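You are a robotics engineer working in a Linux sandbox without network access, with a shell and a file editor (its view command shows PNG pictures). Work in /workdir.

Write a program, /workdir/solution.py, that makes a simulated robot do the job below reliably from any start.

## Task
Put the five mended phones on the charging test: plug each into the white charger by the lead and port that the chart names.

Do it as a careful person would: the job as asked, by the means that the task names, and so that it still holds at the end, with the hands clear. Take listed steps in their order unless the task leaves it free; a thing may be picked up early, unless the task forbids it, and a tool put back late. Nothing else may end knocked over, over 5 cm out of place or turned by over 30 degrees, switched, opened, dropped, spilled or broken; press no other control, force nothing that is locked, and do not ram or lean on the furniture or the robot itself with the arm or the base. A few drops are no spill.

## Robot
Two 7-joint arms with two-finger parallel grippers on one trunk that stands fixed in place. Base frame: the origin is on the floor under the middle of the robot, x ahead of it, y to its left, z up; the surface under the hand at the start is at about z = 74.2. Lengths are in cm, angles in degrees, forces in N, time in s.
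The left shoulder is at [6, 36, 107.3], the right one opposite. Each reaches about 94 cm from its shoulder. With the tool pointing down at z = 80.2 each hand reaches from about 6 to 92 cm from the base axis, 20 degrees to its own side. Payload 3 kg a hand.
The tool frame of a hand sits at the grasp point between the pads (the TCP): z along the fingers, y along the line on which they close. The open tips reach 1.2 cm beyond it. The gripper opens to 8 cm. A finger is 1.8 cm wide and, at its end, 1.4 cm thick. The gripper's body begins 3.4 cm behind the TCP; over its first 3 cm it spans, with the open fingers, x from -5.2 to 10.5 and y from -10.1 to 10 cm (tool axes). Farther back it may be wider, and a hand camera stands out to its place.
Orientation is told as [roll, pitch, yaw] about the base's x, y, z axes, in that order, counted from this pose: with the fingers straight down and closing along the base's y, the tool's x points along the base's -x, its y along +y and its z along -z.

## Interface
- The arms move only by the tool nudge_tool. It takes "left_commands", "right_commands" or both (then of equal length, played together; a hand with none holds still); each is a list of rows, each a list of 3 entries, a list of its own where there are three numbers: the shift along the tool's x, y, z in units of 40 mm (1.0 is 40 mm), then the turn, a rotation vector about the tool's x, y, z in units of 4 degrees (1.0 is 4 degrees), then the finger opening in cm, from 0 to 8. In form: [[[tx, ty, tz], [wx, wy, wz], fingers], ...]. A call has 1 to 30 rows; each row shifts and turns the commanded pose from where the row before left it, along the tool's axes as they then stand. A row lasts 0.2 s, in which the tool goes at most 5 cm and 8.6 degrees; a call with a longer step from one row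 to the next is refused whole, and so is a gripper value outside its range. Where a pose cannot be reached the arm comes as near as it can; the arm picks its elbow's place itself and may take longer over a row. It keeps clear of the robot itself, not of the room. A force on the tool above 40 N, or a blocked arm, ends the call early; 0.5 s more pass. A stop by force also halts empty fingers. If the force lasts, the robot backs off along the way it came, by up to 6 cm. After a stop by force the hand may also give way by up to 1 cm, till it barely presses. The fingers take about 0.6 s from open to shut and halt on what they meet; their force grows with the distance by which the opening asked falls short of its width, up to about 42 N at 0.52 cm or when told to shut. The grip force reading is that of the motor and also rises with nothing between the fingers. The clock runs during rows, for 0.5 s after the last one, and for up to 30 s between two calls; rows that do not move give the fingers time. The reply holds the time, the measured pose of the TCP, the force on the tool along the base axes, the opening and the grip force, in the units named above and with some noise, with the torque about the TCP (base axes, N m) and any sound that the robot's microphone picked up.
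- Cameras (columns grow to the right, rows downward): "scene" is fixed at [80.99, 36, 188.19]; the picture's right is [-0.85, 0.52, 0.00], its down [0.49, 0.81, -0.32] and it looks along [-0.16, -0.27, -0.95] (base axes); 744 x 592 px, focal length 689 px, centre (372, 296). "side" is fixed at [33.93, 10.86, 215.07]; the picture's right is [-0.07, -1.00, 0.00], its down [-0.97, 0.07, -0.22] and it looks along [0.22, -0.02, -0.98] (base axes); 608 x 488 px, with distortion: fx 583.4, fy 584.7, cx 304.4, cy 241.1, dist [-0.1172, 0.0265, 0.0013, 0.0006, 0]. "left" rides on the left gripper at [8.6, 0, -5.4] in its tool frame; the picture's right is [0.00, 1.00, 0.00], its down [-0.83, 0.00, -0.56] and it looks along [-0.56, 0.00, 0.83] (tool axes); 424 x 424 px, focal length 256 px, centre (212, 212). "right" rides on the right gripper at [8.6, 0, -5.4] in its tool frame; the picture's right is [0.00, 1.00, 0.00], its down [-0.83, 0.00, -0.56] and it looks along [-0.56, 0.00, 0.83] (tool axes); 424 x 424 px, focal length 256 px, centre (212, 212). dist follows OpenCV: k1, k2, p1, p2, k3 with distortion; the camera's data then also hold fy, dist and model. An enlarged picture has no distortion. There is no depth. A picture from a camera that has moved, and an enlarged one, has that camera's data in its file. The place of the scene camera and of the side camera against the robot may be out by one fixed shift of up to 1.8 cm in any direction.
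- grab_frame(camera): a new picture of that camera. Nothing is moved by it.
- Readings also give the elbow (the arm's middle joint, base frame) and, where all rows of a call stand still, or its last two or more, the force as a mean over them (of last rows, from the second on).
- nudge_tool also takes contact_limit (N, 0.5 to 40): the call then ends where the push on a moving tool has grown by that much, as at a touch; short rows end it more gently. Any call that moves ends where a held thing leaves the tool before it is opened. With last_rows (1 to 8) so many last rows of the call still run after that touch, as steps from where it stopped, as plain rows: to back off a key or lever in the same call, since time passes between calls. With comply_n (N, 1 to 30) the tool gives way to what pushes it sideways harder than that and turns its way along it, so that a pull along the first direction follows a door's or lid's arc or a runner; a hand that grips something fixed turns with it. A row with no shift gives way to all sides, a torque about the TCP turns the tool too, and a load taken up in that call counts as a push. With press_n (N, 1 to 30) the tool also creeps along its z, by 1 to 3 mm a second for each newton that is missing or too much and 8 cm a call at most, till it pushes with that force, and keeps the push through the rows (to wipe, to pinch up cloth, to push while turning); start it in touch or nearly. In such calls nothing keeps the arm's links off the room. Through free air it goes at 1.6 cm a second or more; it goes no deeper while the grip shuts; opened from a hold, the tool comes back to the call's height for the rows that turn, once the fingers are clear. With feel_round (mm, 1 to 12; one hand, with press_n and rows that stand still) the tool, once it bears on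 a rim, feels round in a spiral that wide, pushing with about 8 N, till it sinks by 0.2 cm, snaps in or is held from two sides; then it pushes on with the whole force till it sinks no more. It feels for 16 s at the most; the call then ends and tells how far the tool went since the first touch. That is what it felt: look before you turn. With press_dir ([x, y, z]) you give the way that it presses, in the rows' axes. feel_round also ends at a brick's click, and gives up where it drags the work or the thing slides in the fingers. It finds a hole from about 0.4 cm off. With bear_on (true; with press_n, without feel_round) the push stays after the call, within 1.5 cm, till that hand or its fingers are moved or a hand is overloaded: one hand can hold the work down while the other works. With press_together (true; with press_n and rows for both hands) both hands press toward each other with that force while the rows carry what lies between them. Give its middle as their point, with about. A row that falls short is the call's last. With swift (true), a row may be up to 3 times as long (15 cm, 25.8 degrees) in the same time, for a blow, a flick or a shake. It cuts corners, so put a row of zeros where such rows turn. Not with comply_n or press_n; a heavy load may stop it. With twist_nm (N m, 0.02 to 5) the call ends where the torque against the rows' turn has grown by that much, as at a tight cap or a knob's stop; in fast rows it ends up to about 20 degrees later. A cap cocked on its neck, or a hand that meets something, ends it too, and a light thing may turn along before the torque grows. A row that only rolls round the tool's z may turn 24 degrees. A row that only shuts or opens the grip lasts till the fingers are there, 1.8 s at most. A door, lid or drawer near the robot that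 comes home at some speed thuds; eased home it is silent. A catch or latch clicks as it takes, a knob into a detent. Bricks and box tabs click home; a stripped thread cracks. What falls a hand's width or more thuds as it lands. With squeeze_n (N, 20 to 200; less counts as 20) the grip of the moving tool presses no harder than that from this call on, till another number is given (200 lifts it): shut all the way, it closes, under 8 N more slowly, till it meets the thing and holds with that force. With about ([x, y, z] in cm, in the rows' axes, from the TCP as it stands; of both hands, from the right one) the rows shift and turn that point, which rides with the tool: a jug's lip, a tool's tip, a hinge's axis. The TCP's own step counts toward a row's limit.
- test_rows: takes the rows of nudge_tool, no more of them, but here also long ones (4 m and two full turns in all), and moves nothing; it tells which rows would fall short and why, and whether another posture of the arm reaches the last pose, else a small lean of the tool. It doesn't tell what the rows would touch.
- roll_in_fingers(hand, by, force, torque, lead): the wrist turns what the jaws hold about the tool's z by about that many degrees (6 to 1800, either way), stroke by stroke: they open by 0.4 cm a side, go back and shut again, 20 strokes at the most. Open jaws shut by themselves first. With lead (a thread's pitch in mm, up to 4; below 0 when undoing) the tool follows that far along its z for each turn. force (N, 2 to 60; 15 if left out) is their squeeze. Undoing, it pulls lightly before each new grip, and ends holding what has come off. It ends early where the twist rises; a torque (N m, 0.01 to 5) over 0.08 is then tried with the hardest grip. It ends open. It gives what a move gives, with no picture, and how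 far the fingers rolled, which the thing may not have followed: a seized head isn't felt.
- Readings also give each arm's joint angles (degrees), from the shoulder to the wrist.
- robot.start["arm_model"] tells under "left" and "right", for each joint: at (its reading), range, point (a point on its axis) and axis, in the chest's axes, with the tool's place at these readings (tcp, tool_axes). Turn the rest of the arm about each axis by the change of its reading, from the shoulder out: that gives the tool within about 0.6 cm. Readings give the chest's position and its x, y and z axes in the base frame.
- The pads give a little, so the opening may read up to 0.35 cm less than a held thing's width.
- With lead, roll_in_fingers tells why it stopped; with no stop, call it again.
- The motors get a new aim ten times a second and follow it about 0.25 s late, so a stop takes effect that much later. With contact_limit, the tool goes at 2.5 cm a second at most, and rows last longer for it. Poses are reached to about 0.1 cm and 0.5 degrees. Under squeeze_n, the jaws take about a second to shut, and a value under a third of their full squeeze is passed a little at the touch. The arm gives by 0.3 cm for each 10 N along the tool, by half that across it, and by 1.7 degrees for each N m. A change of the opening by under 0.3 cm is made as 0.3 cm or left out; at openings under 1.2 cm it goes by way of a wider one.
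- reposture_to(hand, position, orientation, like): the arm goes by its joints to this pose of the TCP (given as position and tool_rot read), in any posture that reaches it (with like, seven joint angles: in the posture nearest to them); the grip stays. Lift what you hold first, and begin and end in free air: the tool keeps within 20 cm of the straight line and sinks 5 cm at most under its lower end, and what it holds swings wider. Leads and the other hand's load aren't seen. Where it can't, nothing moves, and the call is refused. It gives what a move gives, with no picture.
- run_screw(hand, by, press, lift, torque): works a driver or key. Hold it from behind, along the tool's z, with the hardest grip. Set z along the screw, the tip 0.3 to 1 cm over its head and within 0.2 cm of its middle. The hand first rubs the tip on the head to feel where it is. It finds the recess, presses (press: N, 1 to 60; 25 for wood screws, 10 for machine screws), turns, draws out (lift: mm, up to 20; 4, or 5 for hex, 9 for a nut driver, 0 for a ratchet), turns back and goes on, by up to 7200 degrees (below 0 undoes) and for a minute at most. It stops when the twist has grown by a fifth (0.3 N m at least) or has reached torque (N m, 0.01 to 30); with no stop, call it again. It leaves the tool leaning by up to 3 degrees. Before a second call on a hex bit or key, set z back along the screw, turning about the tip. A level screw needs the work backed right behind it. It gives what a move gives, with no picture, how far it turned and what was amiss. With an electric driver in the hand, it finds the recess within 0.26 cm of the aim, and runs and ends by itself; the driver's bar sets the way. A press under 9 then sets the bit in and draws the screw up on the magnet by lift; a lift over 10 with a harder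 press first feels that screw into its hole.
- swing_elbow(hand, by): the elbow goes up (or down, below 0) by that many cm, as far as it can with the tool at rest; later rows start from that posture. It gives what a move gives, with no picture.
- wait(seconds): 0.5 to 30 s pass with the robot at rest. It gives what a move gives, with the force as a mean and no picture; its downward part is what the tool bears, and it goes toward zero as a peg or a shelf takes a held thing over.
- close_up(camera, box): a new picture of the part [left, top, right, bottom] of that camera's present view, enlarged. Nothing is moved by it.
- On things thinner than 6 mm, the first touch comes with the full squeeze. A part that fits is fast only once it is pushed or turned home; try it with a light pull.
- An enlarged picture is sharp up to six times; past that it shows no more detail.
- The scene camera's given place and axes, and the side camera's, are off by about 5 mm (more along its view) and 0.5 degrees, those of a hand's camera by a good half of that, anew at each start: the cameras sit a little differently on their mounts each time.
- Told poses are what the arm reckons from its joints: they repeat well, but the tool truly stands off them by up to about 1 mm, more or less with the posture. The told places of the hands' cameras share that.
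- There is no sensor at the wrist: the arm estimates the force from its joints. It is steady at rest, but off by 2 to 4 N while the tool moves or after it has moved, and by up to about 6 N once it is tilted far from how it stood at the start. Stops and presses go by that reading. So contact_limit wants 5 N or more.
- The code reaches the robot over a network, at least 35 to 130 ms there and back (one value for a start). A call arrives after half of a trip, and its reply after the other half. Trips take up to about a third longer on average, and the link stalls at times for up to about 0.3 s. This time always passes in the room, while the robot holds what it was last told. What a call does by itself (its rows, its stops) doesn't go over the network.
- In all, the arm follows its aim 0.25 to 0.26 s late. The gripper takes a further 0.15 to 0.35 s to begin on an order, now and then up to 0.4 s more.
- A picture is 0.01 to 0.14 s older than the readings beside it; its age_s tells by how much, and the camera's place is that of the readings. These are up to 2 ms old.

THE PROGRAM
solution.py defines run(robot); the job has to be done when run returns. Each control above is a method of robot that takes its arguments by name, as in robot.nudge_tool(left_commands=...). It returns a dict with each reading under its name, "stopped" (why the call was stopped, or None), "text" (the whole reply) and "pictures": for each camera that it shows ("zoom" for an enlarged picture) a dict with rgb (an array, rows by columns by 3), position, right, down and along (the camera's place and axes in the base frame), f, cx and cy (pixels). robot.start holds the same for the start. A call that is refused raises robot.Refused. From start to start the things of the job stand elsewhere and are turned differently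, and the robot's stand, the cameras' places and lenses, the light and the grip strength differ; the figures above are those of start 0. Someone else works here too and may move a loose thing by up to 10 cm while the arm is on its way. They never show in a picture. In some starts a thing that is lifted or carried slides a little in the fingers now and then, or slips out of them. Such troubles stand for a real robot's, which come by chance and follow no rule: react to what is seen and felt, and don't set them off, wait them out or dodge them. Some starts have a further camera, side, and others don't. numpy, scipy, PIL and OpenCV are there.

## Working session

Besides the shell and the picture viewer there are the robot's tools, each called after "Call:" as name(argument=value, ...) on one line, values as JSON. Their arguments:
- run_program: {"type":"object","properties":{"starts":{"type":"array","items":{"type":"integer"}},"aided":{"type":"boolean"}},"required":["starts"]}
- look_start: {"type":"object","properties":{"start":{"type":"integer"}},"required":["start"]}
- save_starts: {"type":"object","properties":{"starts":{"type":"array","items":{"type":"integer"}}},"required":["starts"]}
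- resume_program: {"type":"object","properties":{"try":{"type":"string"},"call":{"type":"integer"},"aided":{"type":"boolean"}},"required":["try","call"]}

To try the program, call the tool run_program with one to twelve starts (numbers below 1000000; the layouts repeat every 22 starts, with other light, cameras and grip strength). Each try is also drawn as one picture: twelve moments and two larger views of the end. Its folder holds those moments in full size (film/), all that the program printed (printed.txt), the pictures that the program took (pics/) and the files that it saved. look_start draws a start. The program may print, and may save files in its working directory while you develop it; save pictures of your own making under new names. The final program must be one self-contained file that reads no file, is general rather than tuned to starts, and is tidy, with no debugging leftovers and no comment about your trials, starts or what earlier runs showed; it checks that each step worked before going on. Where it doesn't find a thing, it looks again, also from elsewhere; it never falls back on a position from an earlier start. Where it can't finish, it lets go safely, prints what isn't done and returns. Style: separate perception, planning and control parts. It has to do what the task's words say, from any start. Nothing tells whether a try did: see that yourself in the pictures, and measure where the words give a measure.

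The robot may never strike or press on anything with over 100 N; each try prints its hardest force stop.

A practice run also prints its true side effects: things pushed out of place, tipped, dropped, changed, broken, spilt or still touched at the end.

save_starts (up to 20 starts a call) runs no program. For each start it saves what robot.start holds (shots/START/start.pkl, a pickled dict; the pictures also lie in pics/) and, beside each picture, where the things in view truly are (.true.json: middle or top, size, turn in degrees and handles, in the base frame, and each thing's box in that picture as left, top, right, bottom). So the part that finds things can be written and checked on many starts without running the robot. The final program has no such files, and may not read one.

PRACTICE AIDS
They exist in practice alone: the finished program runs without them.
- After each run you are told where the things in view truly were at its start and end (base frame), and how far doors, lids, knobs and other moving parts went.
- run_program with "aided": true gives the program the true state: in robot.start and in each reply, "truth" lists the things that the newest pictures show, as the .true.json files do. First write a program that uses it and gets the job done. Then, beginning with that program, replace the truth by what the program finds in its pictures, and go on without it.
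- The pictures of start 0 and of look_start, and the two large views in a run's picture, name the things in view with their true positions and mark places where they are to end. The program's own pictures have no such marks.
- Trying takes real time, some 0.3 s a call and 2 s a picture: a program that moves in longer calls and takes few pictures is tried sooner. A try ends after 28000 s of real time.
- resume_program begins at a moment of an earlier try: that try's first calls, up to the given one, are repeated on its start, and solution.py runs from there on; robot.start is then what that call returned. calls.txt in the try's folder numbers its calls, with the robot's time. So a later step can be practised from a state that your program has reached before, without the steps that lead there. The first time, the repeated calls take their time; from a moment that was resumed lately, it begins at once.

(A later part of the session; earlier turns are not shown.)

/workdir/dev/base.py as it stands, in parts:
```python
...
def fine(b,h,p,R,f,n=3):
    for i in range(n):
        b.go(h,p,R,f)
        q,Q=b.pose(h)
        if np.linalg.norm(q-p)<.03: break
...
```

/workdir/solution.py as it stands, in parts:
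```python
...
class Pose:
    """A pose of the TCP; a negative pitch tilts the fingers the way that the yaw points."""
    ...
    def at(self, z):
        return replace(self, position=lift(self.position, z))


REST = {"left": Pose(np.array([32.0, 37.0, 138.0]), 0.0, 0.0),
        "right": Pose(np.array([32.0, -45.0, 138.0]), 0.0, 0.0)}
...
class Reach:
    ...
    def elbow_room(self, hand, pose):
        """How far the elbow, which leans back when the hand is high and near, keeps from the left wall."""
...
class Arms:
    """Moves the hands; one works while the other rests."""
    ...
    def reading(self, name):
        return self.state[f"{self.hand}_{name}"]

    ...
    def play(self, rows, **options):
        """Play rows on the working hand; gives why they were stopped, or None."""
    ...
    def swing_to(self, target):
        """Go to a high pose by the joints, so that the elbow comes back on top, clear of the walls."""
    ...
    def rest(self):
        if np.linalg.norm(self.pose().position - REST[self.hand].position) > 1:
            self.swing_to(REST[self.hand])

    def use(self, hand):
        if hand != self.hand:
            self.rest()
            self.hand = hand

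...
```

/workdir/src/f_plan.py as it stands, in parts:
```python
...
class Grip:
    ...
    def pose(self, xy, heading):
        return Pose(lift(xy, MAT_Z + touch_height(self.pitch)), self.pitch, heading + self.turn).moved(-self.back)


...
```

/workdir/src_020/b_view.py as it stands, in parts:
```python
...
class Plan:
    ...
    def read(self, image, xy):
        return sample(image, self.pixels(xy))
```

Call:
run_program(starts=[25,39,46,48,50,52,54,57], aided=true)

```text
start 25: the program ran to its end; ended at 1721 s after 824 calls; force stops 1, the hardest at 40 N; side effects: none; picture: runs/024_start25/film.png
truly, at the start (base frame, cm): green lead middle [66.4, 29.1, 74.4]; large green plug middle [60.3, 20.6, 74.6], turned 157.0 degrees; oval green plug middle [64.3, 18.9, 74.5], turned 157.0 degrees; red lead middle [36.1, 12.8, 74.2]; large red plug middle [37.7, 2.5, 74.4], turned -159.0 degrees; small red plug middle [41.8, 4.1, 74.3], turned -159.0 degrees; yellow lead middle [51.6, 4.3, 74.4]; large yellow plug middle [52.8, 14.7, 74.6], turned -19.0 degrees; oval yellow plug middle [56.9, 13.3, 74.5], turned -19.0 degrees; white lead middle [37.4, -20.8, 74.2]; large white plug middle [42.0, -11.5, 74.4], turned -39.0 degrees; small white plug middle [45.4, -14.3, 74.5], turned -38.0 degrees; blue lead middle [57.8, -17.7, 74.4]; large blue plug middle [53.5, -8.1, 74.6], turned 12.0 degrees; oval blue plug middle [57.8, -7.2, 74.5], turned 12.0 degrees; mended phone middle [72.5, 14.2, 80.0], turned -90.0 degrees
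truly, at the end (base frame, cm): green lead middle [55.0, 8.2, 76.4]; large green plug middle [59.8, 2.6, 76.4], turned -90.0 degrees; oval green plug middle [65.4, 14.3, 80.0], turned -90.0 degrees; red lead middle [53.6, 2.1, 76.8]; large red plug middle [59.7, -4.6, 76.4], turned 90.0 degrees; small red plug middle [65.4, 6.6, 80.0], turned -90.0 degrees; yellow lead middle [53.3, 0.5, 77.0]; large yellow plug middle [59.7, 6.2, 76.4], turned -90.0 degrees; oval yellow plug middle [65.4, -1.0, 80.0], turned -90.0 degrees; white lead middle [53.8, -10.9, 76.4]; large white plug middle [59.7, -8.2, 76.4], turned -91.0 degrees; small white plug middle [65.4, -8.6, 80.1], turned -90.0 degrees; blue lead middle [53.8, -10.2, 76.3]; large blue plug middle [59.8, -1.0, 76.4], turned -90.0 degrees; oval blue plug middle [65.4, -16.2, 80.0], turned -90.0 degrees
Trying again: a move was stopped: stopped in row 11 (left hand): the arm was blocked (forearm on something outside); the commanded pose is now the measured one
Trying again: a move was stopped: stopped in row 11 (left hand): the arm was blocked (forearm on something outside); the commanded pose is now the measured one
Trying again: the plug sits badly in the fingers
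Trying again: the fingers do not hold the lead properly: 0.0 cm
Trying again: a move was stopped: stopped in row 11 (left hand): the arm was blocked (forearm on something outside); the commanded pose is now the measured one
All five phones are plugged in as the chart says.

start 39: the program ran to its end; ended at 1481 s after 787 calls; force stops 0; side effects: none; picture: runs/024_start39/film.png
truly, at the start (base frame, cm): green lead middle [66.0, 38.5, 74.5]; large green plug middle [68.4, 28.3, 74.6], turned -154.0 degrees; oval green plug middle [72.3, 30.2, 74.5], turned -154.0 degrees; red lead middle [63.4, 37.7, 74.6]; large red plug middle [57.0, 29.3, 74.4], turned 155.0 degrees; small red plug middle [61.0, 27.6, 74.6], turned 153.0 degrees; yellow lead middle [68.6, 4.4, 74.4]; large yellow plug middle [64.5, 14.1, 74.6], turned 11.0 degrees; oval yellow plug middle [68.9, 14.9, 74.5], turned 11.0 degrees; white lead middle [64.1, -14.5, 74.5]; large white plug middle [63.4, -3.8, 74.6], turned -8.0 degrees; small white plug middle [67.5, -4.9, 74.6], turned -8.0 degrees; blue lead middle [66.4, -8.3, 74.5]; large blue plug middle [65.4, 2.1, 74.6], turned -7.0 degrees; oval blue plug middle [69.7, 1.5, 74.6], turned -6.0 degrees; main board middle [67.5, -29.3, 75.6], turned -90.0 degrees
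truly, at the end (base frame, cm): green lead middle [70.8, 36.7, 78.7]; large green plug middle [65.5, 32.4, 75.0], turned 159.0 degrees; oval green plug middle [80.4, 29.2, 80.1], turned -91.0 degrees; red lead middle [63.8, 13.2, 74.8]; large red plug middle [74.7, 10.4, 76.4], turned -89.0 degrees; small red plug middle [70.8, 22.4, 74.7], turned -68.0 degrees; yellow lead middle [68.3, 15.7, 76.3]; large yellow plug middle [74.8, 21.2, 76.4], turned -90.0 degrees; oval yellow plug middle [80.4, 14.0, 80.0], turned -90.0 degrees; white lead middle [68.4, 5.7, 76.3]; large white plug middle [74.7, 6.8, 76.4], turned -90.0 degrees; small white plug middle [80.4, 6.4, 80.1], turned -90.0 degrees; blue lead middle [68.8, 4.8, 76.3]; large blue plug middle [74.7, 14.0, 76.4], turned -90.0 degrees; oval blue plug middle [80.4, -1.2, 80.0], turned -90.0 degrees
Trying again: something lies under the fingers
Trying again: the fingers do not hold the lead properly: 0.38 cm
Trying again: something lies under the fingers
Trying again: a move was stopped: stopped in row 8 (left hand): the force on the tool changed by as much as was asked; the commanded pose now lies on the row's line, as far along as the tool got
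Trying again: the lead is not where it was seen
Trying again: the lead is not where it was seen
Stopped: dev abort
Not done: the large plug of the lead for phone 1 from the left.
Not done: the small plug of the lead for phone 2 from the left.

start 46: the program ran to its end; ended at 1077 s after 545 calls; force stops 0; side effects: none; picture: runs/024_start46/film.png
truly, at the start (base frame, cm): green lead middle [58.5, 34.4, 74.4]; large green plug middle [58.2, 23.9, 74.6], turned -170.0 degrees; oval green plug middle [62.5, 24.7, 74.5], turned -170.0 degrees; red lead middle [47.1, 22.9, 74.2]; large red plug middle [46.5, 12.5, 74.4], turned -171.0 degrees; small red plug middle [50.9, 13.2, 74.3], turned -171.0 degrees; yellow lead middle [62.0, 0.5, 74.4]; large yellow plug middle [59.8, 10.8, 74.6], turned 0.0 degrees; oval yellow plug middle [64.2, 10.7, 74.5], turned 0.0 degrees; white lead middle [51.7, -11.2, 74.3]; large white plug middle [48.9, -1.2, 74.4], turned 3.0 degrees; small white plug middle [53.2, -1.0, 74.3], turned 4.0 degrees; blue lead middle [62.0, -14.1, 74.5]; large blue plug middle [58.6, -4.2, 74.6], turned 7.0 degrees; oval blue plug middle [63.0, -3.7, 74.6], turned 7.0 degrees; main board middle [62.5, -34.3, 75.6], turned -90.0 degrees
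truly, at the end (base frame, cm): green lead middle [63.3, 19.0, 76.3]; large green plug middle [69.7, 12.6, 76.4], turned -89.0 degrees; oval green plug middle [75.5, 24.2, 80.0], turned -90.0 degrees; red lead middle [63.3, 13.2, 76.7]; large red plug middle [69.7, 5.4, 76.4], turned -93.0 degrees; small red plug middle [75.4, 16.6, 80.0], turned -90.0 degrees; yellow lead middle [63.2, 11.6, 76.2]; large yellow plug middle [69.8, 16.2, 76.4], turned -90.0 degrees; oval yellow plug middle [75.4, 9.0, 80.0], turned -90.0 degrees; white lead middle [63.9, -1.2, 76.3]; large white plug middle [69.7, 1.8, 76.4], turned -90.0 degrees; small white plug middle [75.4, 1.4, 80.1], turned -90.0 degrees; blue lead middle [63.7, -0.2, 76.6]; large blue plug middle [69.8, 9.0, 76.4], turned -90.0 degrees; oval blue plug middle [75.4, -6.2, 80.0], turned -90.0 degrees
All five phones are plugged in as the chart says.

start 48: the program ran to its end; ended at 1064 s after 576 calls; force stops 2, the hardest at 40 N; side effects: none; picture: runs/024_start48/film.png
truly, at the start (base frame, cm): green lead middle [58.0, 35.3, 74.4]; large green plug middle [52.6, 26.3, 74.6], turned 161.0 degrees; oval green plug middle [56.7, 24.9, 74.5], turned 161.0 degrees; red lead middle [47.9, 37.7, 74.4]; large red plug middle [43.9, 28.0, 74.6], turned 170.0 degrees; small red plug middle [48.3, 27.4, 74.5], turned 170.0 degrees; yellow lead middle [49.5, 9.4, 74.4]; large yellow plug middle [49.5, 18.4, 74.6], turned -13.0 degrees; oval yellow plug middle [53.7, 17.4, 74.5], turned -13.0 degrees; white lead middle [39.0, -13.0, 74.2]; large white plug middle [41.7, -2.9, 74.4], turned -27.0 degrees; small white plug middle [45.6, -4.9, 74.5], turned -27.0 degrees; blue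 lead middle [54.0, -5.9, 74.4]; large blue plug middle [48.7, 3.1, 74.6], turned 19.0 degrees; oval blue plug middle [52.9, 4.5, 74.6], turned 18.0 degrees; mended phone middle [72.5, 24.2, 80.0], turned -90.0 degrees
truly, at the end (base frame, cm): green lead middle [53.5, 20.4, 76.4]; large green plug middle [59.8, 12.6, 76.4], turned -90.0 degrees; oval green plug middle [65.4, 24.2, 80.0], turned -90.0 degrees; red lead middle [53.4, 12.7, 76.3]; large red plug middle [59.7, 5.4, 76.4], turned -90.0 degrees; small red plug middle [65.4, 16.6, 80.0], turned -90.0 degrees; yellow lead middle [54.7, 13.9, 77.5]; large yellow plug middle [59.8, 16.2, 76.4], turned -90.0 degrees; oval yellow plug middle [65.4, 9.0, 80.0], turned -90.0 degrees; white lead middle [53.8, -0.8, 76.1]; large white plug middle [59.7, 1.8, 76.4], turned -90.0 degrees; small white plug middle [65.4, 1.4, 80.1], turned -90.0 degrees; blue lead middle [55.3, 0.7, 77.2]; large blue plug middle [59.7, 9.0, 76.4], turned -90.0 degrees; oval blue plug middle [65.4, -6.1, 80.0], turned -90.0 degrees
Trying again: the fingers do not hold the lead properly: 0.0 cm
Trying again: the fingers do not hold the lead properly: 0.0 cm
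All five phones are plugged in as the chart says.

start 50: the program ran to its end; ended at 1141 s after 560 calls; force stops 0; side effects: none; picture: runs/024_start50/film.png
truly, at the start (base frame, cm): green lead middle [78.1, 34.2, 74.4]; large green plug middle [74.0, 24.6, 74.6], turned 169.0 degrees; oval green plug middle [78.4, 23.8, 74.5], turned 169.0 degrees; red lead middle [69.9, 26.7, 74.4]; large red plug middle [63.1, 18.7, 74.6], turned 152.0 degrees; small red plug middle [67.0, 16.7, 74.5], turned 152.0 degrees; yellow lead middle [63.8, -4.4, 74.5]; large yellow plug middle [59.2, 4.5, 74.6], turned -6.0 degrees; oval yellow plug middle [63.5, 4.0, 74.5], turned -6.0 degrees; white lead middle [58.0, -20.3, 74.3]; large white plug middle [58.5, -9.9, 74.5], turned -15.0 degrees; small white plug middle [62.7, -11.1, 74.5], turned -15.0 degrees; blue lead middle [73.6, -14.3, 74.4]; large blue plug middle [68.3, -5.2, 74.6], turned 18.0 degrees; oval blue plug middle [72.5, -3.9, 74.5], turned 18.0 degrees; main board middle [67.5, -39.3, 75.6], turned -90.0 degrees
truly, at the end (base frame, cm): green lead middle [68.6, 15.4, 76.3]; large green plug middle [74.8, 7.6, 76.4], turned -90.0 degrees; oval green plug middle [80.4, 19.1, 80.0], turned -90.0 degrees; red lead middle [70.2, 6.3, 77.5]; large red plug middle [74.7, 0.4, 76.4], turned -90.0 degrees; small red plug middle [80.4, 11.6, 80.0], turned -90.0 degrees; yellow lead middle [69.6, 4.0, 76.8]; large yellow plug middle [74.7, 11.2, 76.4], turned -90.0 degrees; oval yellow plug middle [80.4, 3.9, 80.0], turned -90.0 degrees; white lead middle [68.7, -1.6, 76.5]; large white plug middle [74.7, -3.2, 76.4], turned -90.0 degrees; small white plug middle [80.4, -3.6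, 80.1], turned -90.0 degrees; blue lead middle [68.8, -5.2, 76.4]; large blue plug middle [74.8, 4.0, 76.4], turned -90.0 degrees; oval blue plug middle [80.5, -11.2, 80.0], turned -90.0 degrees
All five phones are plugged in as the chart says.

start 52: the program ran to its end; ended at 1007 s after 514 calls; force stops 0; side effects: none; picture: runs/024_start52/film.png
truly, at the start (base frame, cm): green lead middle [75.0, 41.0, 74.4]; large green plug middle [70.0, 31.8, 74.6], turned 164.0 degrees; oval green plug middle [74.2, 30.5, 74.5], turned 164.0 degrees; red lead middle [52.7, 38.5, 74.3]; large red plug middle [51.6, 28.1, 74.4], turned -174.0 degrees; small red plug middle [55.9, 28.6, 74.5], turned -174.0 degrees; yellow lead middle [59.9, 4.9, 74.5]; large yellow plug middle [58.8, 11.9, 74.6], turned 16.0 degrees; oval yellow plug middle [63.0, 13.1, 74.5], turned 16.0 degrees; white lead middle [61.2, -9.3, 74.4]; large white plug middle [53.9, -1.9, 74.6], turned 31.0 degrees; small white plug middle [57.7, 0.5, 74.5], turned 32.0 degrees; blue lead middle [59.7, -14.1, 74.6]; large blue plug middle [63.9, -4.5, 74.6], turned -37.0 degrees; oval blue plug middle [68.0, -7.6, 74.6], turned -39.0 degrees; main board middle [62.5, -29.3, 75.6], turned -90.0 degrees
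truly, at the end (base frame, cm): green lead middle [63.6, 25.4, 76.5]; large green plug middle [69.8, 17.6, 76.4], turned -90.0 degrees; oval green plug middle [75.5, 29.2, 80.0], turned -90.0 degrees; red lead middle [63.5, 17.6, 76.1]; large red plug middle [69.7, 10.4, 76.4], turned -91.0 degrees; small red plug middle [75.4, 21.6, 80.0], turned -90.0 degrees; yellow lead middle [64.3, 19.7, 76.7]; large yellow plug middle [69.8, 21.2, 76.4], turned -90.0 degrees; oval yellow plug middle [75.5, 14.0, 80.0], turned -90.0 degrees; white lead middle [63.7, 4.2, 76.3]; large white plug middle [69.8, 6.8, 76.4], turned -90.0 degrees; small white plug middle [75.4, 6.4, 80.1], turned -90.0 degrees; blue lead middle [63.7, 4.9, 76.4]; large blue plug middle [69.8, 14.0, 76.4], turned -90.0 degrees; oval blue plug middle [75.5, -1.2, 80.0], turned -90.0 degrees
All five phones are plugged in as the chart says.

start 54: the program ran to its end; ended at 1378 s after 595 calls; force stops 0; side effects: none; picture: runs/024_start54/film.png
truly, at the start (base frame, cm): green lead middle [63.7, 27.2, 74.4]; large green plug middle [62.6, 16.8, 74.6], turned -174.0 degrees; oval green plug middle [67.0, 17.3, 74.5], turned -174.0 degrees; red lead middle [60.2, 12.2, 74.6]; large red plug middle [58.6, 2.4, 74.6], turned 172.0 degrees; small red plug middle [63.0, 1.9, 74.5], turned 172.0 degrees; yellow lead middle [54.8, 0.1, 74.4]; large yellow plug middle [54.7, 10.6, 74.6], turned -12.0 degrees; oval yellow plug middle [59.0, 9.7, 74.5], turned -12.0 degrees; white lead middle [62.6, -22.0, 74.4]; large white plug middle [55.6, -14.5, 74.6], turned 30.0 degrees; small white plug middle [59.2, -12.1, 74.5], turned 31.0 degrees; blue lead middle [66.7, -28.1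, 74.5]; large blue plug middle [61.0, -19.3, 74.6], turned 20.0 degrees; oval blue plug middle [65.2, -17.7, 74.5], turned 23.0 degrees; main board middle [57.5, -44.3, 75.6], turned -90.0 degrees
truly, at the end (base frame, cm): green lead middle [52.2, 0.3, 76.2]; large green plug middle [64.7, 2.6, 76.4], turned 90.0 degrees; oval green plug middle [44.4, 9.9, 74.6], turned 28.0 degrees; red lead middle [48.2, -6.3, 74.6]; large red plug middle [64.8, -4.6, 76.4], turned -90.0 degrees; small red plug middle [33.6, 1.2, 74.3], turned 43.0 degrees; yellow lead middle [58.4, 0.6, 76.8]; large yellow plug middle [64.7, 6.2, 76.4], turned -91.0 degrees; oval yellow plug middle [70.4, -1.0, 80.0], turned -90.0 degrees; white lead middle [49.9, -9.5, 74.7]; large white plug middle [64.7, -8.2, 76.4], turned -90.0 degrees; small white plug middle [44.0, -22.4, 74.3], turned 173.0 degrees; blue lead middle [53.4, -8.6, 74.8]; large blue plug middle [64.7, -1.0, 76.3], turned -90.0 degrees; oval blue plug middle [56.7, -23.1, 74.5], turned -154.0 degrees
Trying again: a move was stopped: stopped in row 9 (left hand): the arm was blocked (forearm on something outside); the commanded pose is now the measured one
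Trying again: a move was stopped: stopped in row 11 (left hand): the arm was blocked (forearm on something outside); the commanded pose is now the measured one
Trying again: a move was stopped: stopped in row 13 (left hand): the arm was blocked (forearm on something outside); the commanded pose is now the measured one
Trying again: a move was stopped: stopped in row 13 (left hand): the arm was blocked (forearm on something outside); the commanded pose is now the measured one
Trying again: a move was stopped: stopped in row 11 (left hand): the arm was blocked (forearm on something outside); the commanded pose is now the measured one
Trying again: the fingers do not hold the lead properly: 0.6 cm
Stopped: dev abort
Not done: the small plug of the lead for phone 1 from the left.
Not done: the small plug of the lead for phone 2 from the left.
Not done: the small plug of the lead for phone 4 from the left.
Not done: the small plug of the lead for phone 5 from the left.

start 57: the program ran to its end; ended at 1840 s after 1064 calls; force stops 0; side effects: none; picture: runs/024_start57/film.png
truly, at the start (base frame, cm): green lead middle [70.3, 23.6, 74.4]; large green plug middle [65.3, 14.4, 74.6], turned 164.0 degrees; oval green plug middle [69.6, 13.2, 74.5], turned 164.0 degrees; red lead middle [57.6, 22.9, 74.4]; large red plug middle [52.1, 14.0, 74.4], turned 161.0 degrees; small red plug middle [56.3, 12.6, 74.5], turned 161.0 degrees; yellow lead middle [59.9, -15.6, 74.4]; large yellow plug middle [54.2, -6.6, 74.6], turned 11.0 degrees; oval yellow plug middle [58.5, -5.8, 74.5], turned 11.0 degrees; white lead middle [53.6, -22.2, 74.3]; large white plug middle [51.2, -12.0, 74.4], turned 1.0 degrees; small white plug middle [55.5, -12.0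, 74.5], turned 2.0 degrees; blue lead middle [74.4, -27.6, 74.4]; large blue plug middle [67.7, -19.5, 74.6], turned 27.0 degrees; oval blue plug middle [71.7, -17.5, 74.5], turned 27.0 degrees; main board middle [62.5, -44.3, 75.6], turned -90.0 degrees
truly, at the end (base frame, cm): green lead middle [64.5, 9.5, 76.5]; large green plug middle [69.7, 2.6, 76.4], turned 90.0 degrees; oval green plug middle [75.5, 14.2, 80.0], turned 90.0 degrees; red lead middle [63.5, 3.0, 76.3]; large red plug middle [69.7, -4.6, 76.4], turned -90.0 degrees; small red plug middle [75.4, 6.7, 80.0], turned -90.0 degrees; yellow lead middle [63.7, -0.6, 76.4]; large yellow plug middle [69.7, 6.2, 76.4], turned -90.0 degrees; oval yellow plug middle [75.5, -1.0, 80.0], turned -90.0 degrees; white lead middle [53.7, -5.8, 76.1]; large white plug middle [69.5, -8.1, 76.5], turned -93.0 degrees; small white plug middle [42.3, -13.1, 74.8], turned 149.0 degrees; blue lead middle [66.3, -9.1, 77.1]; large blue plug middle [69.7, -1.0, 76.4], turned -90.0 degrees; oval blue plug middle [75.4, -16.1, 80.0], turned -90.0 degrees
Trying again: something lies under the fingers
Trying again: the plug does not go in
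Trying again: the fingers do not hold the lead properly: 0.0 cm
Trying again: the lead is not where it was seen
Trying again: the lead is not where it was seen
Trying again: the fingers do not hold the lead properly: 0.0 cm
Stopped: dev abort
Not done: the small plug of the lead for phone 4 from the left.
```

```bash
cd /workdir; rm -rf runs/*/pics; cat > dev/seats.py <<'E'
import sys,glob,re
for r in sorted(sum([glob.glob(f'/workdir/runs/{g}') for g in sys.argv[1:]],[])):
    try: L=open(r+'/log.txt').read().split('\n')
    except OSError: continue
    o=[];g=0;gaps=[]
    for l in L:
        m=re.search(r'STEP (\w+) (\w+) (\w+)',l)
        if m: cur=m[1][0]+m[2][0].upper()+m[3][0]
        m=re.search(r'grip (1\.\d+) ([\d.]+)',l)
        if m: g=m[2]
        m=re.search(r'seat (\w+) off \[(.*)\] pushes (.*)',l)
        if m:
            p=m[3].split(); o.append(cur+('' if m[1]=='True' else '!!')+(f"[{' '.join(p)}]" if len(p)>1 else ''))
        m=re.search(r'home (.*) \[',l)
        if m and len(m[1].split())>2: o.append('h:'+m[1])
        m=re.search(r'gap d\d+ (\w+) (\w+) (None|\((\S+),)',l)
        if m and (m[3]=='None' or abs(float(m[4]))>.2): gaps.append(m[1][0]+m[2][0].upper()+(m[4] or '-'))
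    print(r.split('/')[-1],g,' '.join(o),'| gaps',' '.join(gaps),'|',L[-2][-22:])
E
python dev/seats.py '024*'; grep -h "seat True" runs/024_start46/log.txt | cut -c1-100 | head -4;  grep -h " home" runs/024_start46/log.txt | cut -c1-100 | head -4
```

```text
024_start25 38.7 bLr wLr yLl gLr rLl rSl ySl wSl gSl bSl[1.73 1.32s] | gaps  |  END real 1480 cpu 120
024_start39 27.0 yLl rLl wLl bLl gLl[1.71 1.00s] gSl bSl wSl ySl h:1.39s 1.17s 1.45s | gaps gL- gL- gL- gL- gL- |  END real 1247 cpu 120
024_start46 26.2 rLl wLr gLl yLl bLl wSl[1.76 1.17s] bSl ySl rSl gSl | gaps  | s] END real 913 cpu 71
024_start48 42.0 yLl bLr wLr!![2.06 2.06 2.10 2.26 2.04] wLr rLl[1.73 1.21s~] gLl gSl wSl[1.37 1.11s] rSr[1.76 1.75 1.75 1.74 1.20s] bSr[1.67 1.34s] ySr[1.65 1.25s] | gaps  | s] END real 856 cpu 69
024_start50 27.9 yLl rLl wLr bLr gLl gSl bSr wSr rSl ySl[1.69 1.03s] | gaps  | s] END real 932 cpu 71
024_start52 41.0 yLl rLl[1.61 1.21s] bLl wLl gLl gSl wSl bSl rSl ySl | gaps yL-0.22 gL-0.26 yL-0.24 gL-0.24 | s] END real 840 cpu 66
024_start54 35.8 yLr[1.46 1.30s] rLl wLr bLr gLl[1.68 1.25s] ySl | gaps  | ] END real 1106 cpu 84
024_start57 37.5 yLr[1.47 1.13s] rLl wLr[1.98 1.43 1.29s] gLl bLl wSr!![1.78 1.75 1.73 1.69 1.31 1.34 1.30] wSr!![1.30 1.29 1.32 1.32 1.16 1.15 1.31 1.31 1.32 1.32] wSr!![1.31 1.30 1.29 1.30 1.28 1.14 1.29 1.28 1.27 1.27] gSl bSr rSr[1.67 1.42 0.85s] ySl | gaps  |  END real 1546 cpu 146
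[66 106s]   seat True off [0.05, -0.06, -0.07] pushes 1.15s
[109 203s]   seat True off [0.05, 0.03, -0.02] pushes 1.15s
[150 296s]   seat True off [-0.01, -0.11, -0.0] pushes 1.21s
[221 479s]   seat True off [0.3, -0.05, -0.04] pushes 0.90s
[67 110s]   home 1.51s [68.67, 5.24, 77.5]
[110 206s]   home 1.50s [68.56, 1.47, 76.93]
[151 300s]   home 1.49s [68.85, 12.48, 77.48]
[222 482s]   home 1.50s [68.75, 16.1, 77.15]
```

```bash
cd /workdir; cat > dev/tr.sh <<'E'
#!/bin/bash
# tr.sh RUN : steps and troubles only
grep -E "STEP|TROUBLE|   \. |PUSH_HOME|CRASH|swing|!ERR|!true|held .*score 0\.[0-7]" /workdir/runs/$1/log.txt | sed -E "s/^\[([0-9]+) [0-9]+s\]/\1/; s/stopped in row [0-9]+ \((left|right) hand\): //g; s/pitch\/turn\/head/pth/; s/, /,/g; s/ cpu[0-9.]+//; s/the commanded pose.*//; s/'//g; s/\.0([] ,)])/\1/g; s/ (goal None|way \[\]|cord 0 )/ /g; s/\|(0\.9[0-9]|1\.00)\)/)/g; s/contact_limit/cl/; s/(STEP \w)\w+ (\w)\w+ (\w)\w+/\1\U\2\E\3/; s/([0-9]\.[0-9])[0-9]/\1/g; s/a move was stopped: //; s/the force on the tool changed by as much as was asked/contact/" | awk -v a=${2:-0} -v b=${3:-99999} '$1>=a && $1<=b' | cut -c1-${W:-170}
E
chmod +x dev/tr.sh; dev/tr.sh 024_start54; dev/tr.sh 024_start25 | grep -B2 -E "TROUBLE|40 N"
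```

```text
42 STEP yLr cost 4.3 at [16.4,11.1] pth -15 0 79  way [([31,4],52),([23,14],12)]
82 STEP rLl cost 21.8 at [12.2,4.1] pth 0 0 -103 goal ([17,-3],0) way [([26,18],-115),([32,6],-75)]
113 STEP rLl cost 3.5 at [16.7,-2.9] pth -15 0 -14  way [([34,-0],-39),([24,-9],-9)]
153 STEP wLr cost 23.9 at [14.9,-13.7] pth -15 0 120  way [([29,-18],73),([25,-5],33)]
192 STEP bLr cost 28.9 at [11.2,-17.1] pth 0 0 114 goal ([15.5,-16.5],0) way [([37,-28],73),([33,-15],33)]
223 STEP bLr cost 18.9 at [15.7,-16.5] pth -15 0 4  way [([16,-21],115),([22,-9],75)]
261 STEP gLl cost 45.6 cord 2 at [8.9,22.3] pth -15 0 -85 goal ([20,24],0) way [([30,39],-124),([37,28],-69)]
293 SCENE d023 gL(16,25,25) gS(-) !true [27.  38.8] z74.3 t90 rS(37,2,133) yS(27,1,-113) wS(27,-21,-96|0.8) bS(14,-22,-64)
293 STEP gLl cost 18.6 at [15.7,24.7] pth -15 0 25  way [([26,21],-84),([24,7],-49)]
303    . l {cl: 8.0} [49.5,21.3,114.1] [-0.2,-14.9,-32.6] F [0.3,2,0.3] 1.5 [the left forearm leant on something,up to 11 N,the arm was blocked (forearm on something outs
303 TROUBLE the arm was blocked (forearm on something outside); 
304    . l {cl: 8.0} [52.0,22.4,100.0] [0,-14.9,-3.6] F [0.2,0.4,0.6] 1.5 [the left forearm leant on something,up to 10 N]
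321 STEP gLl cost 33.6 at [15.6,24.7] pth -15 0 48  way [([26,21],-84),([24,7],-49)]
331    . l {cl: 8.0} [49.9,21.4,114.1] [0,-14.8,-18] F [-0.1,0.6,0.6] 1.5 [the left forearm leant on something,up to 12 N,the arm was blocked (forearm on something outsid
331 TROUBLE the arm was blocked (forearm on something outside); 
332    . l {cl: 8.0} [52.3,22.5,100.0] [0.1,-15.2,14.6] F [1,-0.2,0.4] 1.5 [the left forearm leant on something,up to 9 N]
349 STEP gLl cost 44.5 cord 2 at [17.2,20.7] pth -15 0 59 goal ([18.5,28.5],0) way [([35,4],50),([26,14],60)]
379 STEP gLl cost 19.5 at [12.6,27.1] pth -15 0 66  way [([26,21],-84),([24,7],-49)]
389    . l {cl: 8.0} [50.4,22.1,114.1] [0.1,-15,-20.2] F [0.6,1.4,0.7] 1.5 [the left forearm leant on something,up to 13 N,the arm was blocked (forearm on something outsi
389 TROUBLE the arm was blocked (forearm on something outside); 
390    . l {cl: 8.0} [54.1,24.0,100.2] [0.2,-15.2,21] F [0.8,0.2,1.4] 1.5 [the left forearm leant on something,up to 7 N]
407 STEP gLl cost 37.4 at [12.2,27.0] pth -15 0 78  way [([26,21],-84),([24,7],-49)]
417    . l {cl: 8.0} [51.5,22.3,113.8] [0,-14.3,-8.6] F [0.1,2.1,1.2] 1.5 [the left forearm leant on something,up to 67 N,the arm was blocked (forearm on something outsid
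417 TROUBLE the arm was blocked (forearm on something outside); 
435 STEP gLl cost 46.3 cord 2 at [12.1,22.7] pth -15 0 76 goal ([20,30],0) way [([38,43],-90),([38,30],-45)]
445    . l {cl: 8.0} [51.5,26.8,114.3] [0.1,-15,30.2] F [2.1,1.4,0.5] 0.2 [the left forearm leant on something,up to 18 N,the arm was blocked (forearm on something outsid
445 TROUBLE the arm was blocked (forearm on something outside); 
446    . l {cl: 8.0} [54.7,24.3,100.5] [0.1,-15,50.5] F [-0.9,1.2,1.6] 0.2 [the left forearm leant on something,up to 9 N]
463 STEP gLl cost 47.6 cord 3 at [14.9,22.7] pth 0 0 85 goal ([19.2,30],0) way [([36,6],50),([27,16],60)]
494 STEP gLl cost 30.6 at [14.2,28.8] pth -15 0 -21  way [([26,21],-84),([24,7],-49)]
546 STEP ySl cost 29.1 at [26.7,0.6] pth -15 0 -112  
583 STEP gSl cost 3 at [26.5,10.5] pth -15 0 120  
591 TROUBLE the fingers do not hold the lead properly: 0.6 cm
42 STEP yLl cost 13.0 at [13.3,15.2] pth -15 180 71 goal ([15.2,24],0) way [([35,31],30),([23,38],-20)]
74 STEP bLr cost 20.6 at [12.6,-7.3] pth 0 0 102 goal ([14,3],0) way [([35,-15],71),([31,-2],46)]
80    . r {cl: 7} [53.4,-8.5,75.4] [0,0,102.2] F [0.1,0.7,0.7] 2.3 [the force on the tool passed its limit at 40 N (the readings are from after the stop); ]
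--
253 STEP gLl cost 18.9 at [15.4,16.3] pth -15 0 13  way [([19,24],-108),([23,11],-68)]
263    . l {cl: 8.0} [48.6,19.1,113.9] [0.2,-14.9,-53.6] F [0.7,-0.7,2.8] 1.5 [the left forearm leant on something,up to 84 N,the arm was blocked (forearm on something ou
263 TROUBLE the arm was blocked (forearm on something outside); 
--
281 STEP gLl cost 33.9 at [15.4,16.4] pth -15 0 15  way [([19,24],-108),([23,11],-68)]
291    . l {cl: 8.0} [48.7,18.8,114.1] [-0.2,-14.9,-45.6] F [0.1,-0.2,1.6] 1.5 [the left forearm leant on something,up to 12 N,the arm was blocked (forearm on something o
291 TROUBLE the arm was blocked (forearm on something outside); 
--
340 SCENE d025 gL(16,-13,61) gS(36,-5,111) rL(25,5,-56|0.8) rS(-) !true [23.8  5.5] z74.3 t90 yS(33,-8,-122) wS(25,-22,-93|0.6) bS(34,-14,-129)
340 STEP gLr cost 25.0 at [16,-12.9] pth -15 0 61  way [([34,4],-32),([23,-3],-2)]
360 TROUBLE the plug sits badly in the fingers
--
378 STEP rLr cost 45.6 cord 5 at [29.0,10.8] pth 0 0 -55 goal ([22.7,15],0) 
379    . r {} [38.3,8.0,85.4] [0,0,-55] F [-0.8,-1.7,2] 1.3 [heard: thud]
386 TROUBLE the fingers do not hold the lead properly: 0 cm
--
401 STEP gLl cost 39.5 at [29.2,5.8] pth -15 180 -69 goal ([15.2,-15],0) way [([35,7],-62),([29,-5],-52)]
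403    . l {} [33.3,28.4,123.3] [0.1,0.5,-69.7] F [0.9,-0.6,1.1] 2.3 [the left forearm leant on something,up to 20 N,the arm was blocked (forearm on something outside); ]
403 TROUBLE the arm was blocked (forearm on something outside); 
```

```bash
cd /workdir
cat > dev/x_elb.py <<'E'

def run(robot):
    A=Arms(robot); A.reach.wall=54.
    A.use('right'); A.rest(); A.hand='left'; A.fingers['left']=2.
    def P(x,y,z,w,p=-15.): return Pose(np.array([x,y,z],float),p,float(w))
    def nud(*ts):
        rows=A.rows(ts,2.0); o=[]
        for i in range(0,len(rows),5): A.play(rows[i:i+5]); o.append(round(A.reading('elbow')[1]))
        return o
    def q(): return np.round(A.reading('joint angles')).astype(int).tolist()
    def e(t): return round(54-11.5-float(A.reach.elbow_room('left',t)))
    for g,t,m,en in [((59,26,78),(45,20,-84),(47,6,-49),(58,2.6,0)),((50.8,15.4,13),(47,23,-108),(43,10,-68),(53,2.6,0)),
                     ((55,17,-85),(38,3,50),(42,13,60),(48,27,0)),((52,14,-109),(36,28,30),(43,34,-20),(51,23,0)),((40,8,110),(40,-5,70),(44,4,35),(53,6,0))]:
      print('CASE',g,t)
      for mode in 'AB':
        A.swing_to(P(46.6,-1,111,0,22.))
        if mode=='A': h=nud(P(g[0],g[1],86,g[2],0.),P(g[0],g[1],84,g[2]))
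        else: A.swing_to(P(g[0],g[1],95,g[2],0.)); h=nud(P(g[0],g[1],86,g[2],0.),P(g[0],g[1],84,g[2]))
        up=nud(P(g[0],g[1],114,g[2])); qu=q()
        T=P(t[0],t[1],114,t[2])
        if mode=='A': ov=nud(T); A.swing_to(T); ov+=['fix',round(A.reading('elbow')[1])]
        else: A.swing_to(T); ov=[round(A.reading('elbow')[1])]
        qt=q()
        dn=nud(T.at(110),P(m[0],m[1],94,m[2]),P(en[0],en[1],85,en[2]))
        print(mode,'hover',h,'up',up,qu[:3],'model',e(P(g[0],g[1],114,g[2])),'over',ov,qt[:3],'model',e(T),'down',dn)
E
cat src/[a-z]_*.py dev/x_elb.py > solution.py; dev/tr.sh 024_start39 380; dev/tr.sh 024_start57
```

```text
390 STEP gLl cost 60.4 cord 10 at [24.4,15.4] pth -15 0 26 goal ([26.5,-15],0) 
417 STEP gLl cost 33.6 cord 4 at [20.4,-4.5] pth -15 0 36 goal ([20.5,-21],0) way [([37,-4],-94),([38,-17],-54)]
447 SCENE d035 gL(14,-20,31) gS(35,-8,111) rS(21,17,78) yS(28,-8,-101) wS(24,6,83|0.6) !ERR 20 44 bS(25,-21,-101)
447 STEP gLl cost 23.5 at [13.5,-20.3] pth -15 0 31  way [([34,1],-25),([22,-5],5)]
497 STEP gSl cost 35 at [35.9,5.4] pth -15 0 144  
534 STEP bSl cost 35 at [24.1,-21.2] pth -15 0 -102  
574 STEP wSl cost 36.3 at [32.1,-12.9] pth -15 0 -124  
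612 STEP ySl cost 3.3 at [27.5,-8.0] pth -15 0 -101  
653 STEP rSl cost 57.7 at [13.7,10.1] pth 0 0 62 goal ([26,10.5],40) 
662    . l {cl: 8.0} [61.5,23.9,81.8] [-0.2,-0.3,48.9] F [5,-1.5,-1.4] 1.1 [contact; ]
662 TROUBLE contact; 
663    . l {cl: 8.0} [61.5,24.0,83.6] [0,0.1,48.5] F [0.2,-0.9,-0.6] 1.1 [heard: pop,contact; ]
704 STEP gLl cost 63.0 cord 5 at [14.7,11.0] pth -15 0 -63 goal ([15.3,26.9],-80) 
730 SCENE d081 gL(-) !true [15.2 18.7] z75 t90 rS(10,9,22)
742 SCENE d082 gL(-) !true [15.2 18.7] z75 t90 rS(10,9,29)
755 SCENE d083 gL(-2,19,-5|0.8) !ERR 18.1 74 rS(10,9,16|0.6)
755 STEP gLl cost 57.8 cord 5 at [3.7,22.4] pth -15 0 -43 goal ([16.8,25.4],-80) 
758 TROUBLE the lead is not where it was seen
771 SCENE d085 gL(-) !true [15.2 18.7] z75 t90 rS(10,9,22)
783 STEP gLl cost 35.7 at [14.9,19.3] pth -15 0 -114  
785 TROUBLE the lead is not where it was seen
42 STEP yLr cost 9.4 at [21.5,-5.9] pth -15 0 101  way [([31,-3],63),([24,9],28)]
83 STEP rLl cost 18.7 at [23.5,15.5] pth -15 0 -108  way [([31,8],-60),([25,-4],-30)]
124 STEP wLr cost 19.8 at [24.5,-11.5] pth -15 0 91  way [([34,-4],25),([22,1],-5)]
169 STEP gLl cost 49.1 cord 6 at [8.1,23.7] pth -15 0 -106 goal ([24,15],0) 
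196 STEP gLl cost 45.6 at [15.9,12.9] pth -15 0 -11  way [([19,20],-114),([24,7],-64)]
202 TROUBLE something lies under the fingers
217 STEP gLr cost 45.6 cord 4 at [21.9,13.7] pth 0 180 -4 goal ([23.2,-13.5],0) way [([38,-0],-100),([41,-13],-50)]
248 STEP gLl cost 20.6 at [18.1,-14.7] pth -15 0 -22  way [([19,20],-114),([24,7],-64)]
288 STEP bLr cost 49.1 cord 6 at [3.9,-26.4] pth 0 0 115 goal ([23.7,-15],0) 
315 STEP bLr cost 35.6 cord 3 at [20.5,-13.9] pth -15 0 -4 goal ([21,22.5],0) way [([37,5],94),([38,19],54)]
345 STEP bLl cost 21.1 at [15.7,21.6] pth -15 0 -22  way [([34,3],25),([22,9],-5)]
385 STEP gSr cost 15.0 at [20.2,14.2] pth -15 0 110 goal ([20.2,20.8],40) 
422 STEP wSr cost 1.7 at [36.4,-8.0] pth -15 0 -162  
474   held d043 [0.0,0.2] up 6.5 roll 0 score 0.7 true [-0.3,0.2] up 23
511   held d045 [0.0,0.2] up 6 roll 0 score 0.7 true [-0.3,0.2] up 23
536 TROUBLE the plug does not go in
554 SCENE d046 gS(20,21,83) rS(31,12,121) yS(29,-8,-115|0.8) wS(3,10,77|0.5) !ERR 39.2 86 bS(36,-4,-148)
554 STEP gSl cost 41.6 at [20.1,20.8] pth -15 0 83  
591 SCENE d050 rS(31,12,121) yS(28,-9,-116|0.8) wS(3,-10,-84|0.7) !ERR 34.4 67 bS(36,-4,-148)
591 STEP bSr cost 35.4 at [36.3,-4.4] pth -15 0 -148  
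628 SCENE d054 rS(31,12,121) yS(29,-8,-115|0.8) wS(3,10,78|0.5) !ERR 39.2 85
628 STEP rSr cost 46.4 at [30.9,12.2] pth -15 0 121  
668 SCENE d058 yS(29,-8,-116|0.8) wS(3,10,83|0.5) !ERR 39 80
668 STEP ySl cost 25.5 cord 4 at [26.4,-2.6] pth 0 0 -103 goal ([27.1,12],-80) 
695 SCENE d060 yS(30,6,-125) wS(3,-10,-84|0.7) !ERR 34.7 67
695 STEP ySl cost 38.8 at [29.7,5.6] pth -15 0 -125  
730 SCENE d064 wS(3,-10,-85|0.6) !ERR 34.7 68
742 SCENE d065 wS(2,-12,-101|0.7) !ERR 35.2 84
755 SCENE d066 wS(-) !true [37.4 -9.1] z74.6 t90
767 SCENE d067 wS(-) !true [37.4 -9.1] z74.6 t90
767 STEP wSr cost 54.1 cord 2 at [20.6,7.3] pth -15 0 90 goal ([27.8,-10.7],-40) 
774 TROUBLE the fingers do not hold the lead properly: 0 cm
789 SCENE d069 wS(-) !true [37.4 -9.1] z74.6 t90
802 SCENE d070 wS(2,-12,-102|0.7) !ERR 35.2 85
815 SCENE d071 wS(-) !true [37.4 -9.1] z74.6 t90
827 SCENE d072 wS(-) !true [37.4 -9.1] z74.6 t90
827 STEP wSl cost 46.4 cord 2 at [31.8,-11] pth 0 0 -180 goal ([26.7,-6.5],-80) 
842    . l {} [49.0,-7.6,94.5] [0,0.1,-79.6] F [-0.2,0.5,-2.7] 2.4 [heard: thud]
854 SCENE d074 wS(3,-10,-82|0.7) !ERR 32 17
866 SCENE d075 wS(2,-12,-102|0.7) !ERR 32.3 37
879 SCENE d076 wS(-) !true [ 34.6 -13.1] z74.7 t80
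891 SCENE d077 wS(-) !true [ 34.6 -13.1] z74.7 t80
903 SCENE d078 wS(-) !true [ 34.6 -13.1] z74.7 t80
916 SCENE d079 wS(2,-12,-102|0.7) !ERR 32.3 37
929 SCENE d080 wS(-) !true [ 34.6 -13.1] z74.7 t80
941 SCENE d081 wS(-) !true [ 34.6 -13.1] z74.7 t80
941 STEP wSl cost 50.1 cord 2 at [29.6,-11.1] pth 0 0 -143 goal ([26.7,-6.5],-80) 
957   swing left [18,27,19,75,5,97,37] 0.0 [heard: thud]
968 SCENE d083 wS(3,-10,-85|0.7) !ERR 30.4 16
980 SCENE d084 wS(2,-12,-103|0.7) !ERR 30.9 2
993 SCENE d085 wS(33,-11,-129|0.7) !ERR 0.3 28
993 STEP wSr cost 3 at [33.2,-10.6] pth -15 0 -129  
996 TROUBLE the lead is not where it was seen
1009 SCENE d087 wS(-) !true [ 33.2 -10.8] z74.9 t63
1022 SCENE d088 wS(2,-12,-102|0.7) !ERR 30.9 1
1035 SCENE d089 wS(33,-11,-129|0.7) !ERR 0.3 28
1035 STEP wSr cost 19.2 at [33.2,-10.6] pth -15 0 -129  
1038 TROUBLE the lead is not where it was seen
1051 SCENE d091 wS(33,-11,-136|0.5) !ERR 0.4 35
1051 STEP wSl cost 21.0 cord 2 at [30.3,-8.0] pth 0 0 -127 goal ([26.7,-6.5],-80) 
1060 TROUBLE the fingers do not hold the lead properly: 0 cm
```

Call:
run_program(starts=[52], aided=true)

```text
start 52: the program ran to its end; ended at 317 s after 180 calls; force stops 0; side effects: none; picture: runs/025_start52/film.png
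truly, at the start (base frame, cm): green lead middle [75.0, 41.0, 74.4]; large green plug middle [70.0, 31.8, 74.6], turned 164.0 degrees; oval green plug middle [74.2, 30.5, 74.5], turned 164.0 degrees; red lead middle [52.7, 38.5, 74.3]; large red plug middle [51.6, 28.1, 74.4], turned -174.0 degrees; small red plug middle [55.9, 28.6, 74.5], turned -174.0 degrees; yellow lead middle [59.9, 4.9, 74.5]; large yellow plug middle [58.8, 11.9, 74.6], turned 16.0 degrees; oval yellow plug middle [63.0, 13.1, 74.5], turned 16.0 degrees; white lead middle [61.2, -9.3, 74.4]; large white plug middle [53.9, -1.9, 74.6], turned 31.0 degrees; small white plug middle [57.7, 0.5, 74.5], turned 32.0 degrees; blue lead middle [59.7, -14.1, 74.6]; large blue plug middle [63.9, -4.5, 74.6], turned -37.0 degrees; oval blue plug middle [68.0, -7.6, 74.6], turned -39.0 degrees; main board middle [62.5, -29.3, 75.6], turned -90.0 degrees
truly, at the end (base frame, cm): green lead middle [75.0, 41.0, 74.4]; large green plug middle [70.0, 31.8, 74.6], turned 164.0 degrees; oval green plug middle [74.2, 30.5, 74.5], turned 164.0 degrees; red lead middle [52.7, 38.5, 74.3]; large red plug middle [51.6, 28.1, 74.4], turned -174.0 degrees; small red plug middle [55.9, 28.6, 74.5], turned -174.0 degrees; yellow lead middle [59.9, 4.9, 74.5]; large yellow plug middle [58.8, 11.9, 74.6], turned 16.0 degrees; oval yellow plug middle [63.0, 13.1, 74.5], turned 16.0 degrees; white lead middle [61.2, -9.3, 74.4]; large white plug middle [53.9, -1.9, 74.6], turned 31.0 degrees; small white plug middle [57.7, 0.5, 74.5], turned 32.0 degrees; blue lead middle [59.7, -14.1, 74.6]; large blue plug middle [63.9, -4.5, 74.6], turned -37.0 degrees; oval blue plug middle [68.0, -7.6, 74.6], turned -39.0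 degrees; mended phone middle [82.0, 6.4, 80.1], turned -90.0 degrees
CASE (59, 26, 78) (45, 20, -84)
A hover [31, 32, 33, 33, 30] up [32, 34, 34, 35] [24, -3, -8] model 32 over [37, 40, 44, 48, 49, 'fix', 37] [12, -28, 4] model 40 down [36, 33, 31, 27, 24]
B hover [30, 26] up [30, 33, 35] [45, -4, -28] model 32 over [37] [12, -28, 4] model 40 down [36, 33, 31, 27, 24]
CASE (50.8, 15.4, 13) (47, 23, -108)
A hover [30, 31, 31, 29] up [32, 35, 37, 37] [29, -18, -1] model 38 over [40, 44, 46, 47, 'fix', 37] [10, -22, 1] model 38 down [36, 35, 32, 29, 24]
B hover [31, 29] up [33, 35, 37] [27, -19, 1] model 38 over [37] [11, -22, 0] model 38 down [36, 35, 32, 29, 24]
CASE (55, 17, -85) (38, 3, 50)
A hover [30, 30, 32, 35] up [34, 33, 33, 33] [-12, -11, 27] model 34 over [30, 25, 21, 17, 'fix', 34] [26, -18, 23] model 37 down [34, 33, 33, 35, 35]
B hover [30, 32] up [33, 34, 34, 34] [4, -9, 12] model 34 over [34] [25, -18, 24] model 37 down [34, 33, 33, 35, 35]
CASE (52, 14, -109) (36, 28, 30)
A hover [30, 30, 32, 34] up [34, 33, 32, 32] [-11, -11, 29] model 34 over [30, 26, 21, 16, 'fix', 44] [21, -53, 0] model 52 down [44, 44, 39, 31, 29]
B hover [30, 32] up [33, 33, 33] [1, -10, 18] model 34 over [43] [21, -53, 0] model 52 down [44, 44, 41, 32, 29]
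CASE (40, 8, 110) (40, -5, 70)
A hover [29, 29, 30, 31, 31, 30, 29, 28] up [30, 32, 34] [26, -13, 15] model 35 over [33, 33, 34, 34, 33, 30, 26, 22, 19, 'fix', 14] [132, 49, -102] model 28 down [14, 14, 13, 13]
B hover [45, 40] up [43, 45, 45] [120, -35, -63] model 35 over [14] [132, 49, -102] model 28 down [13, 14, 13, 13]
```

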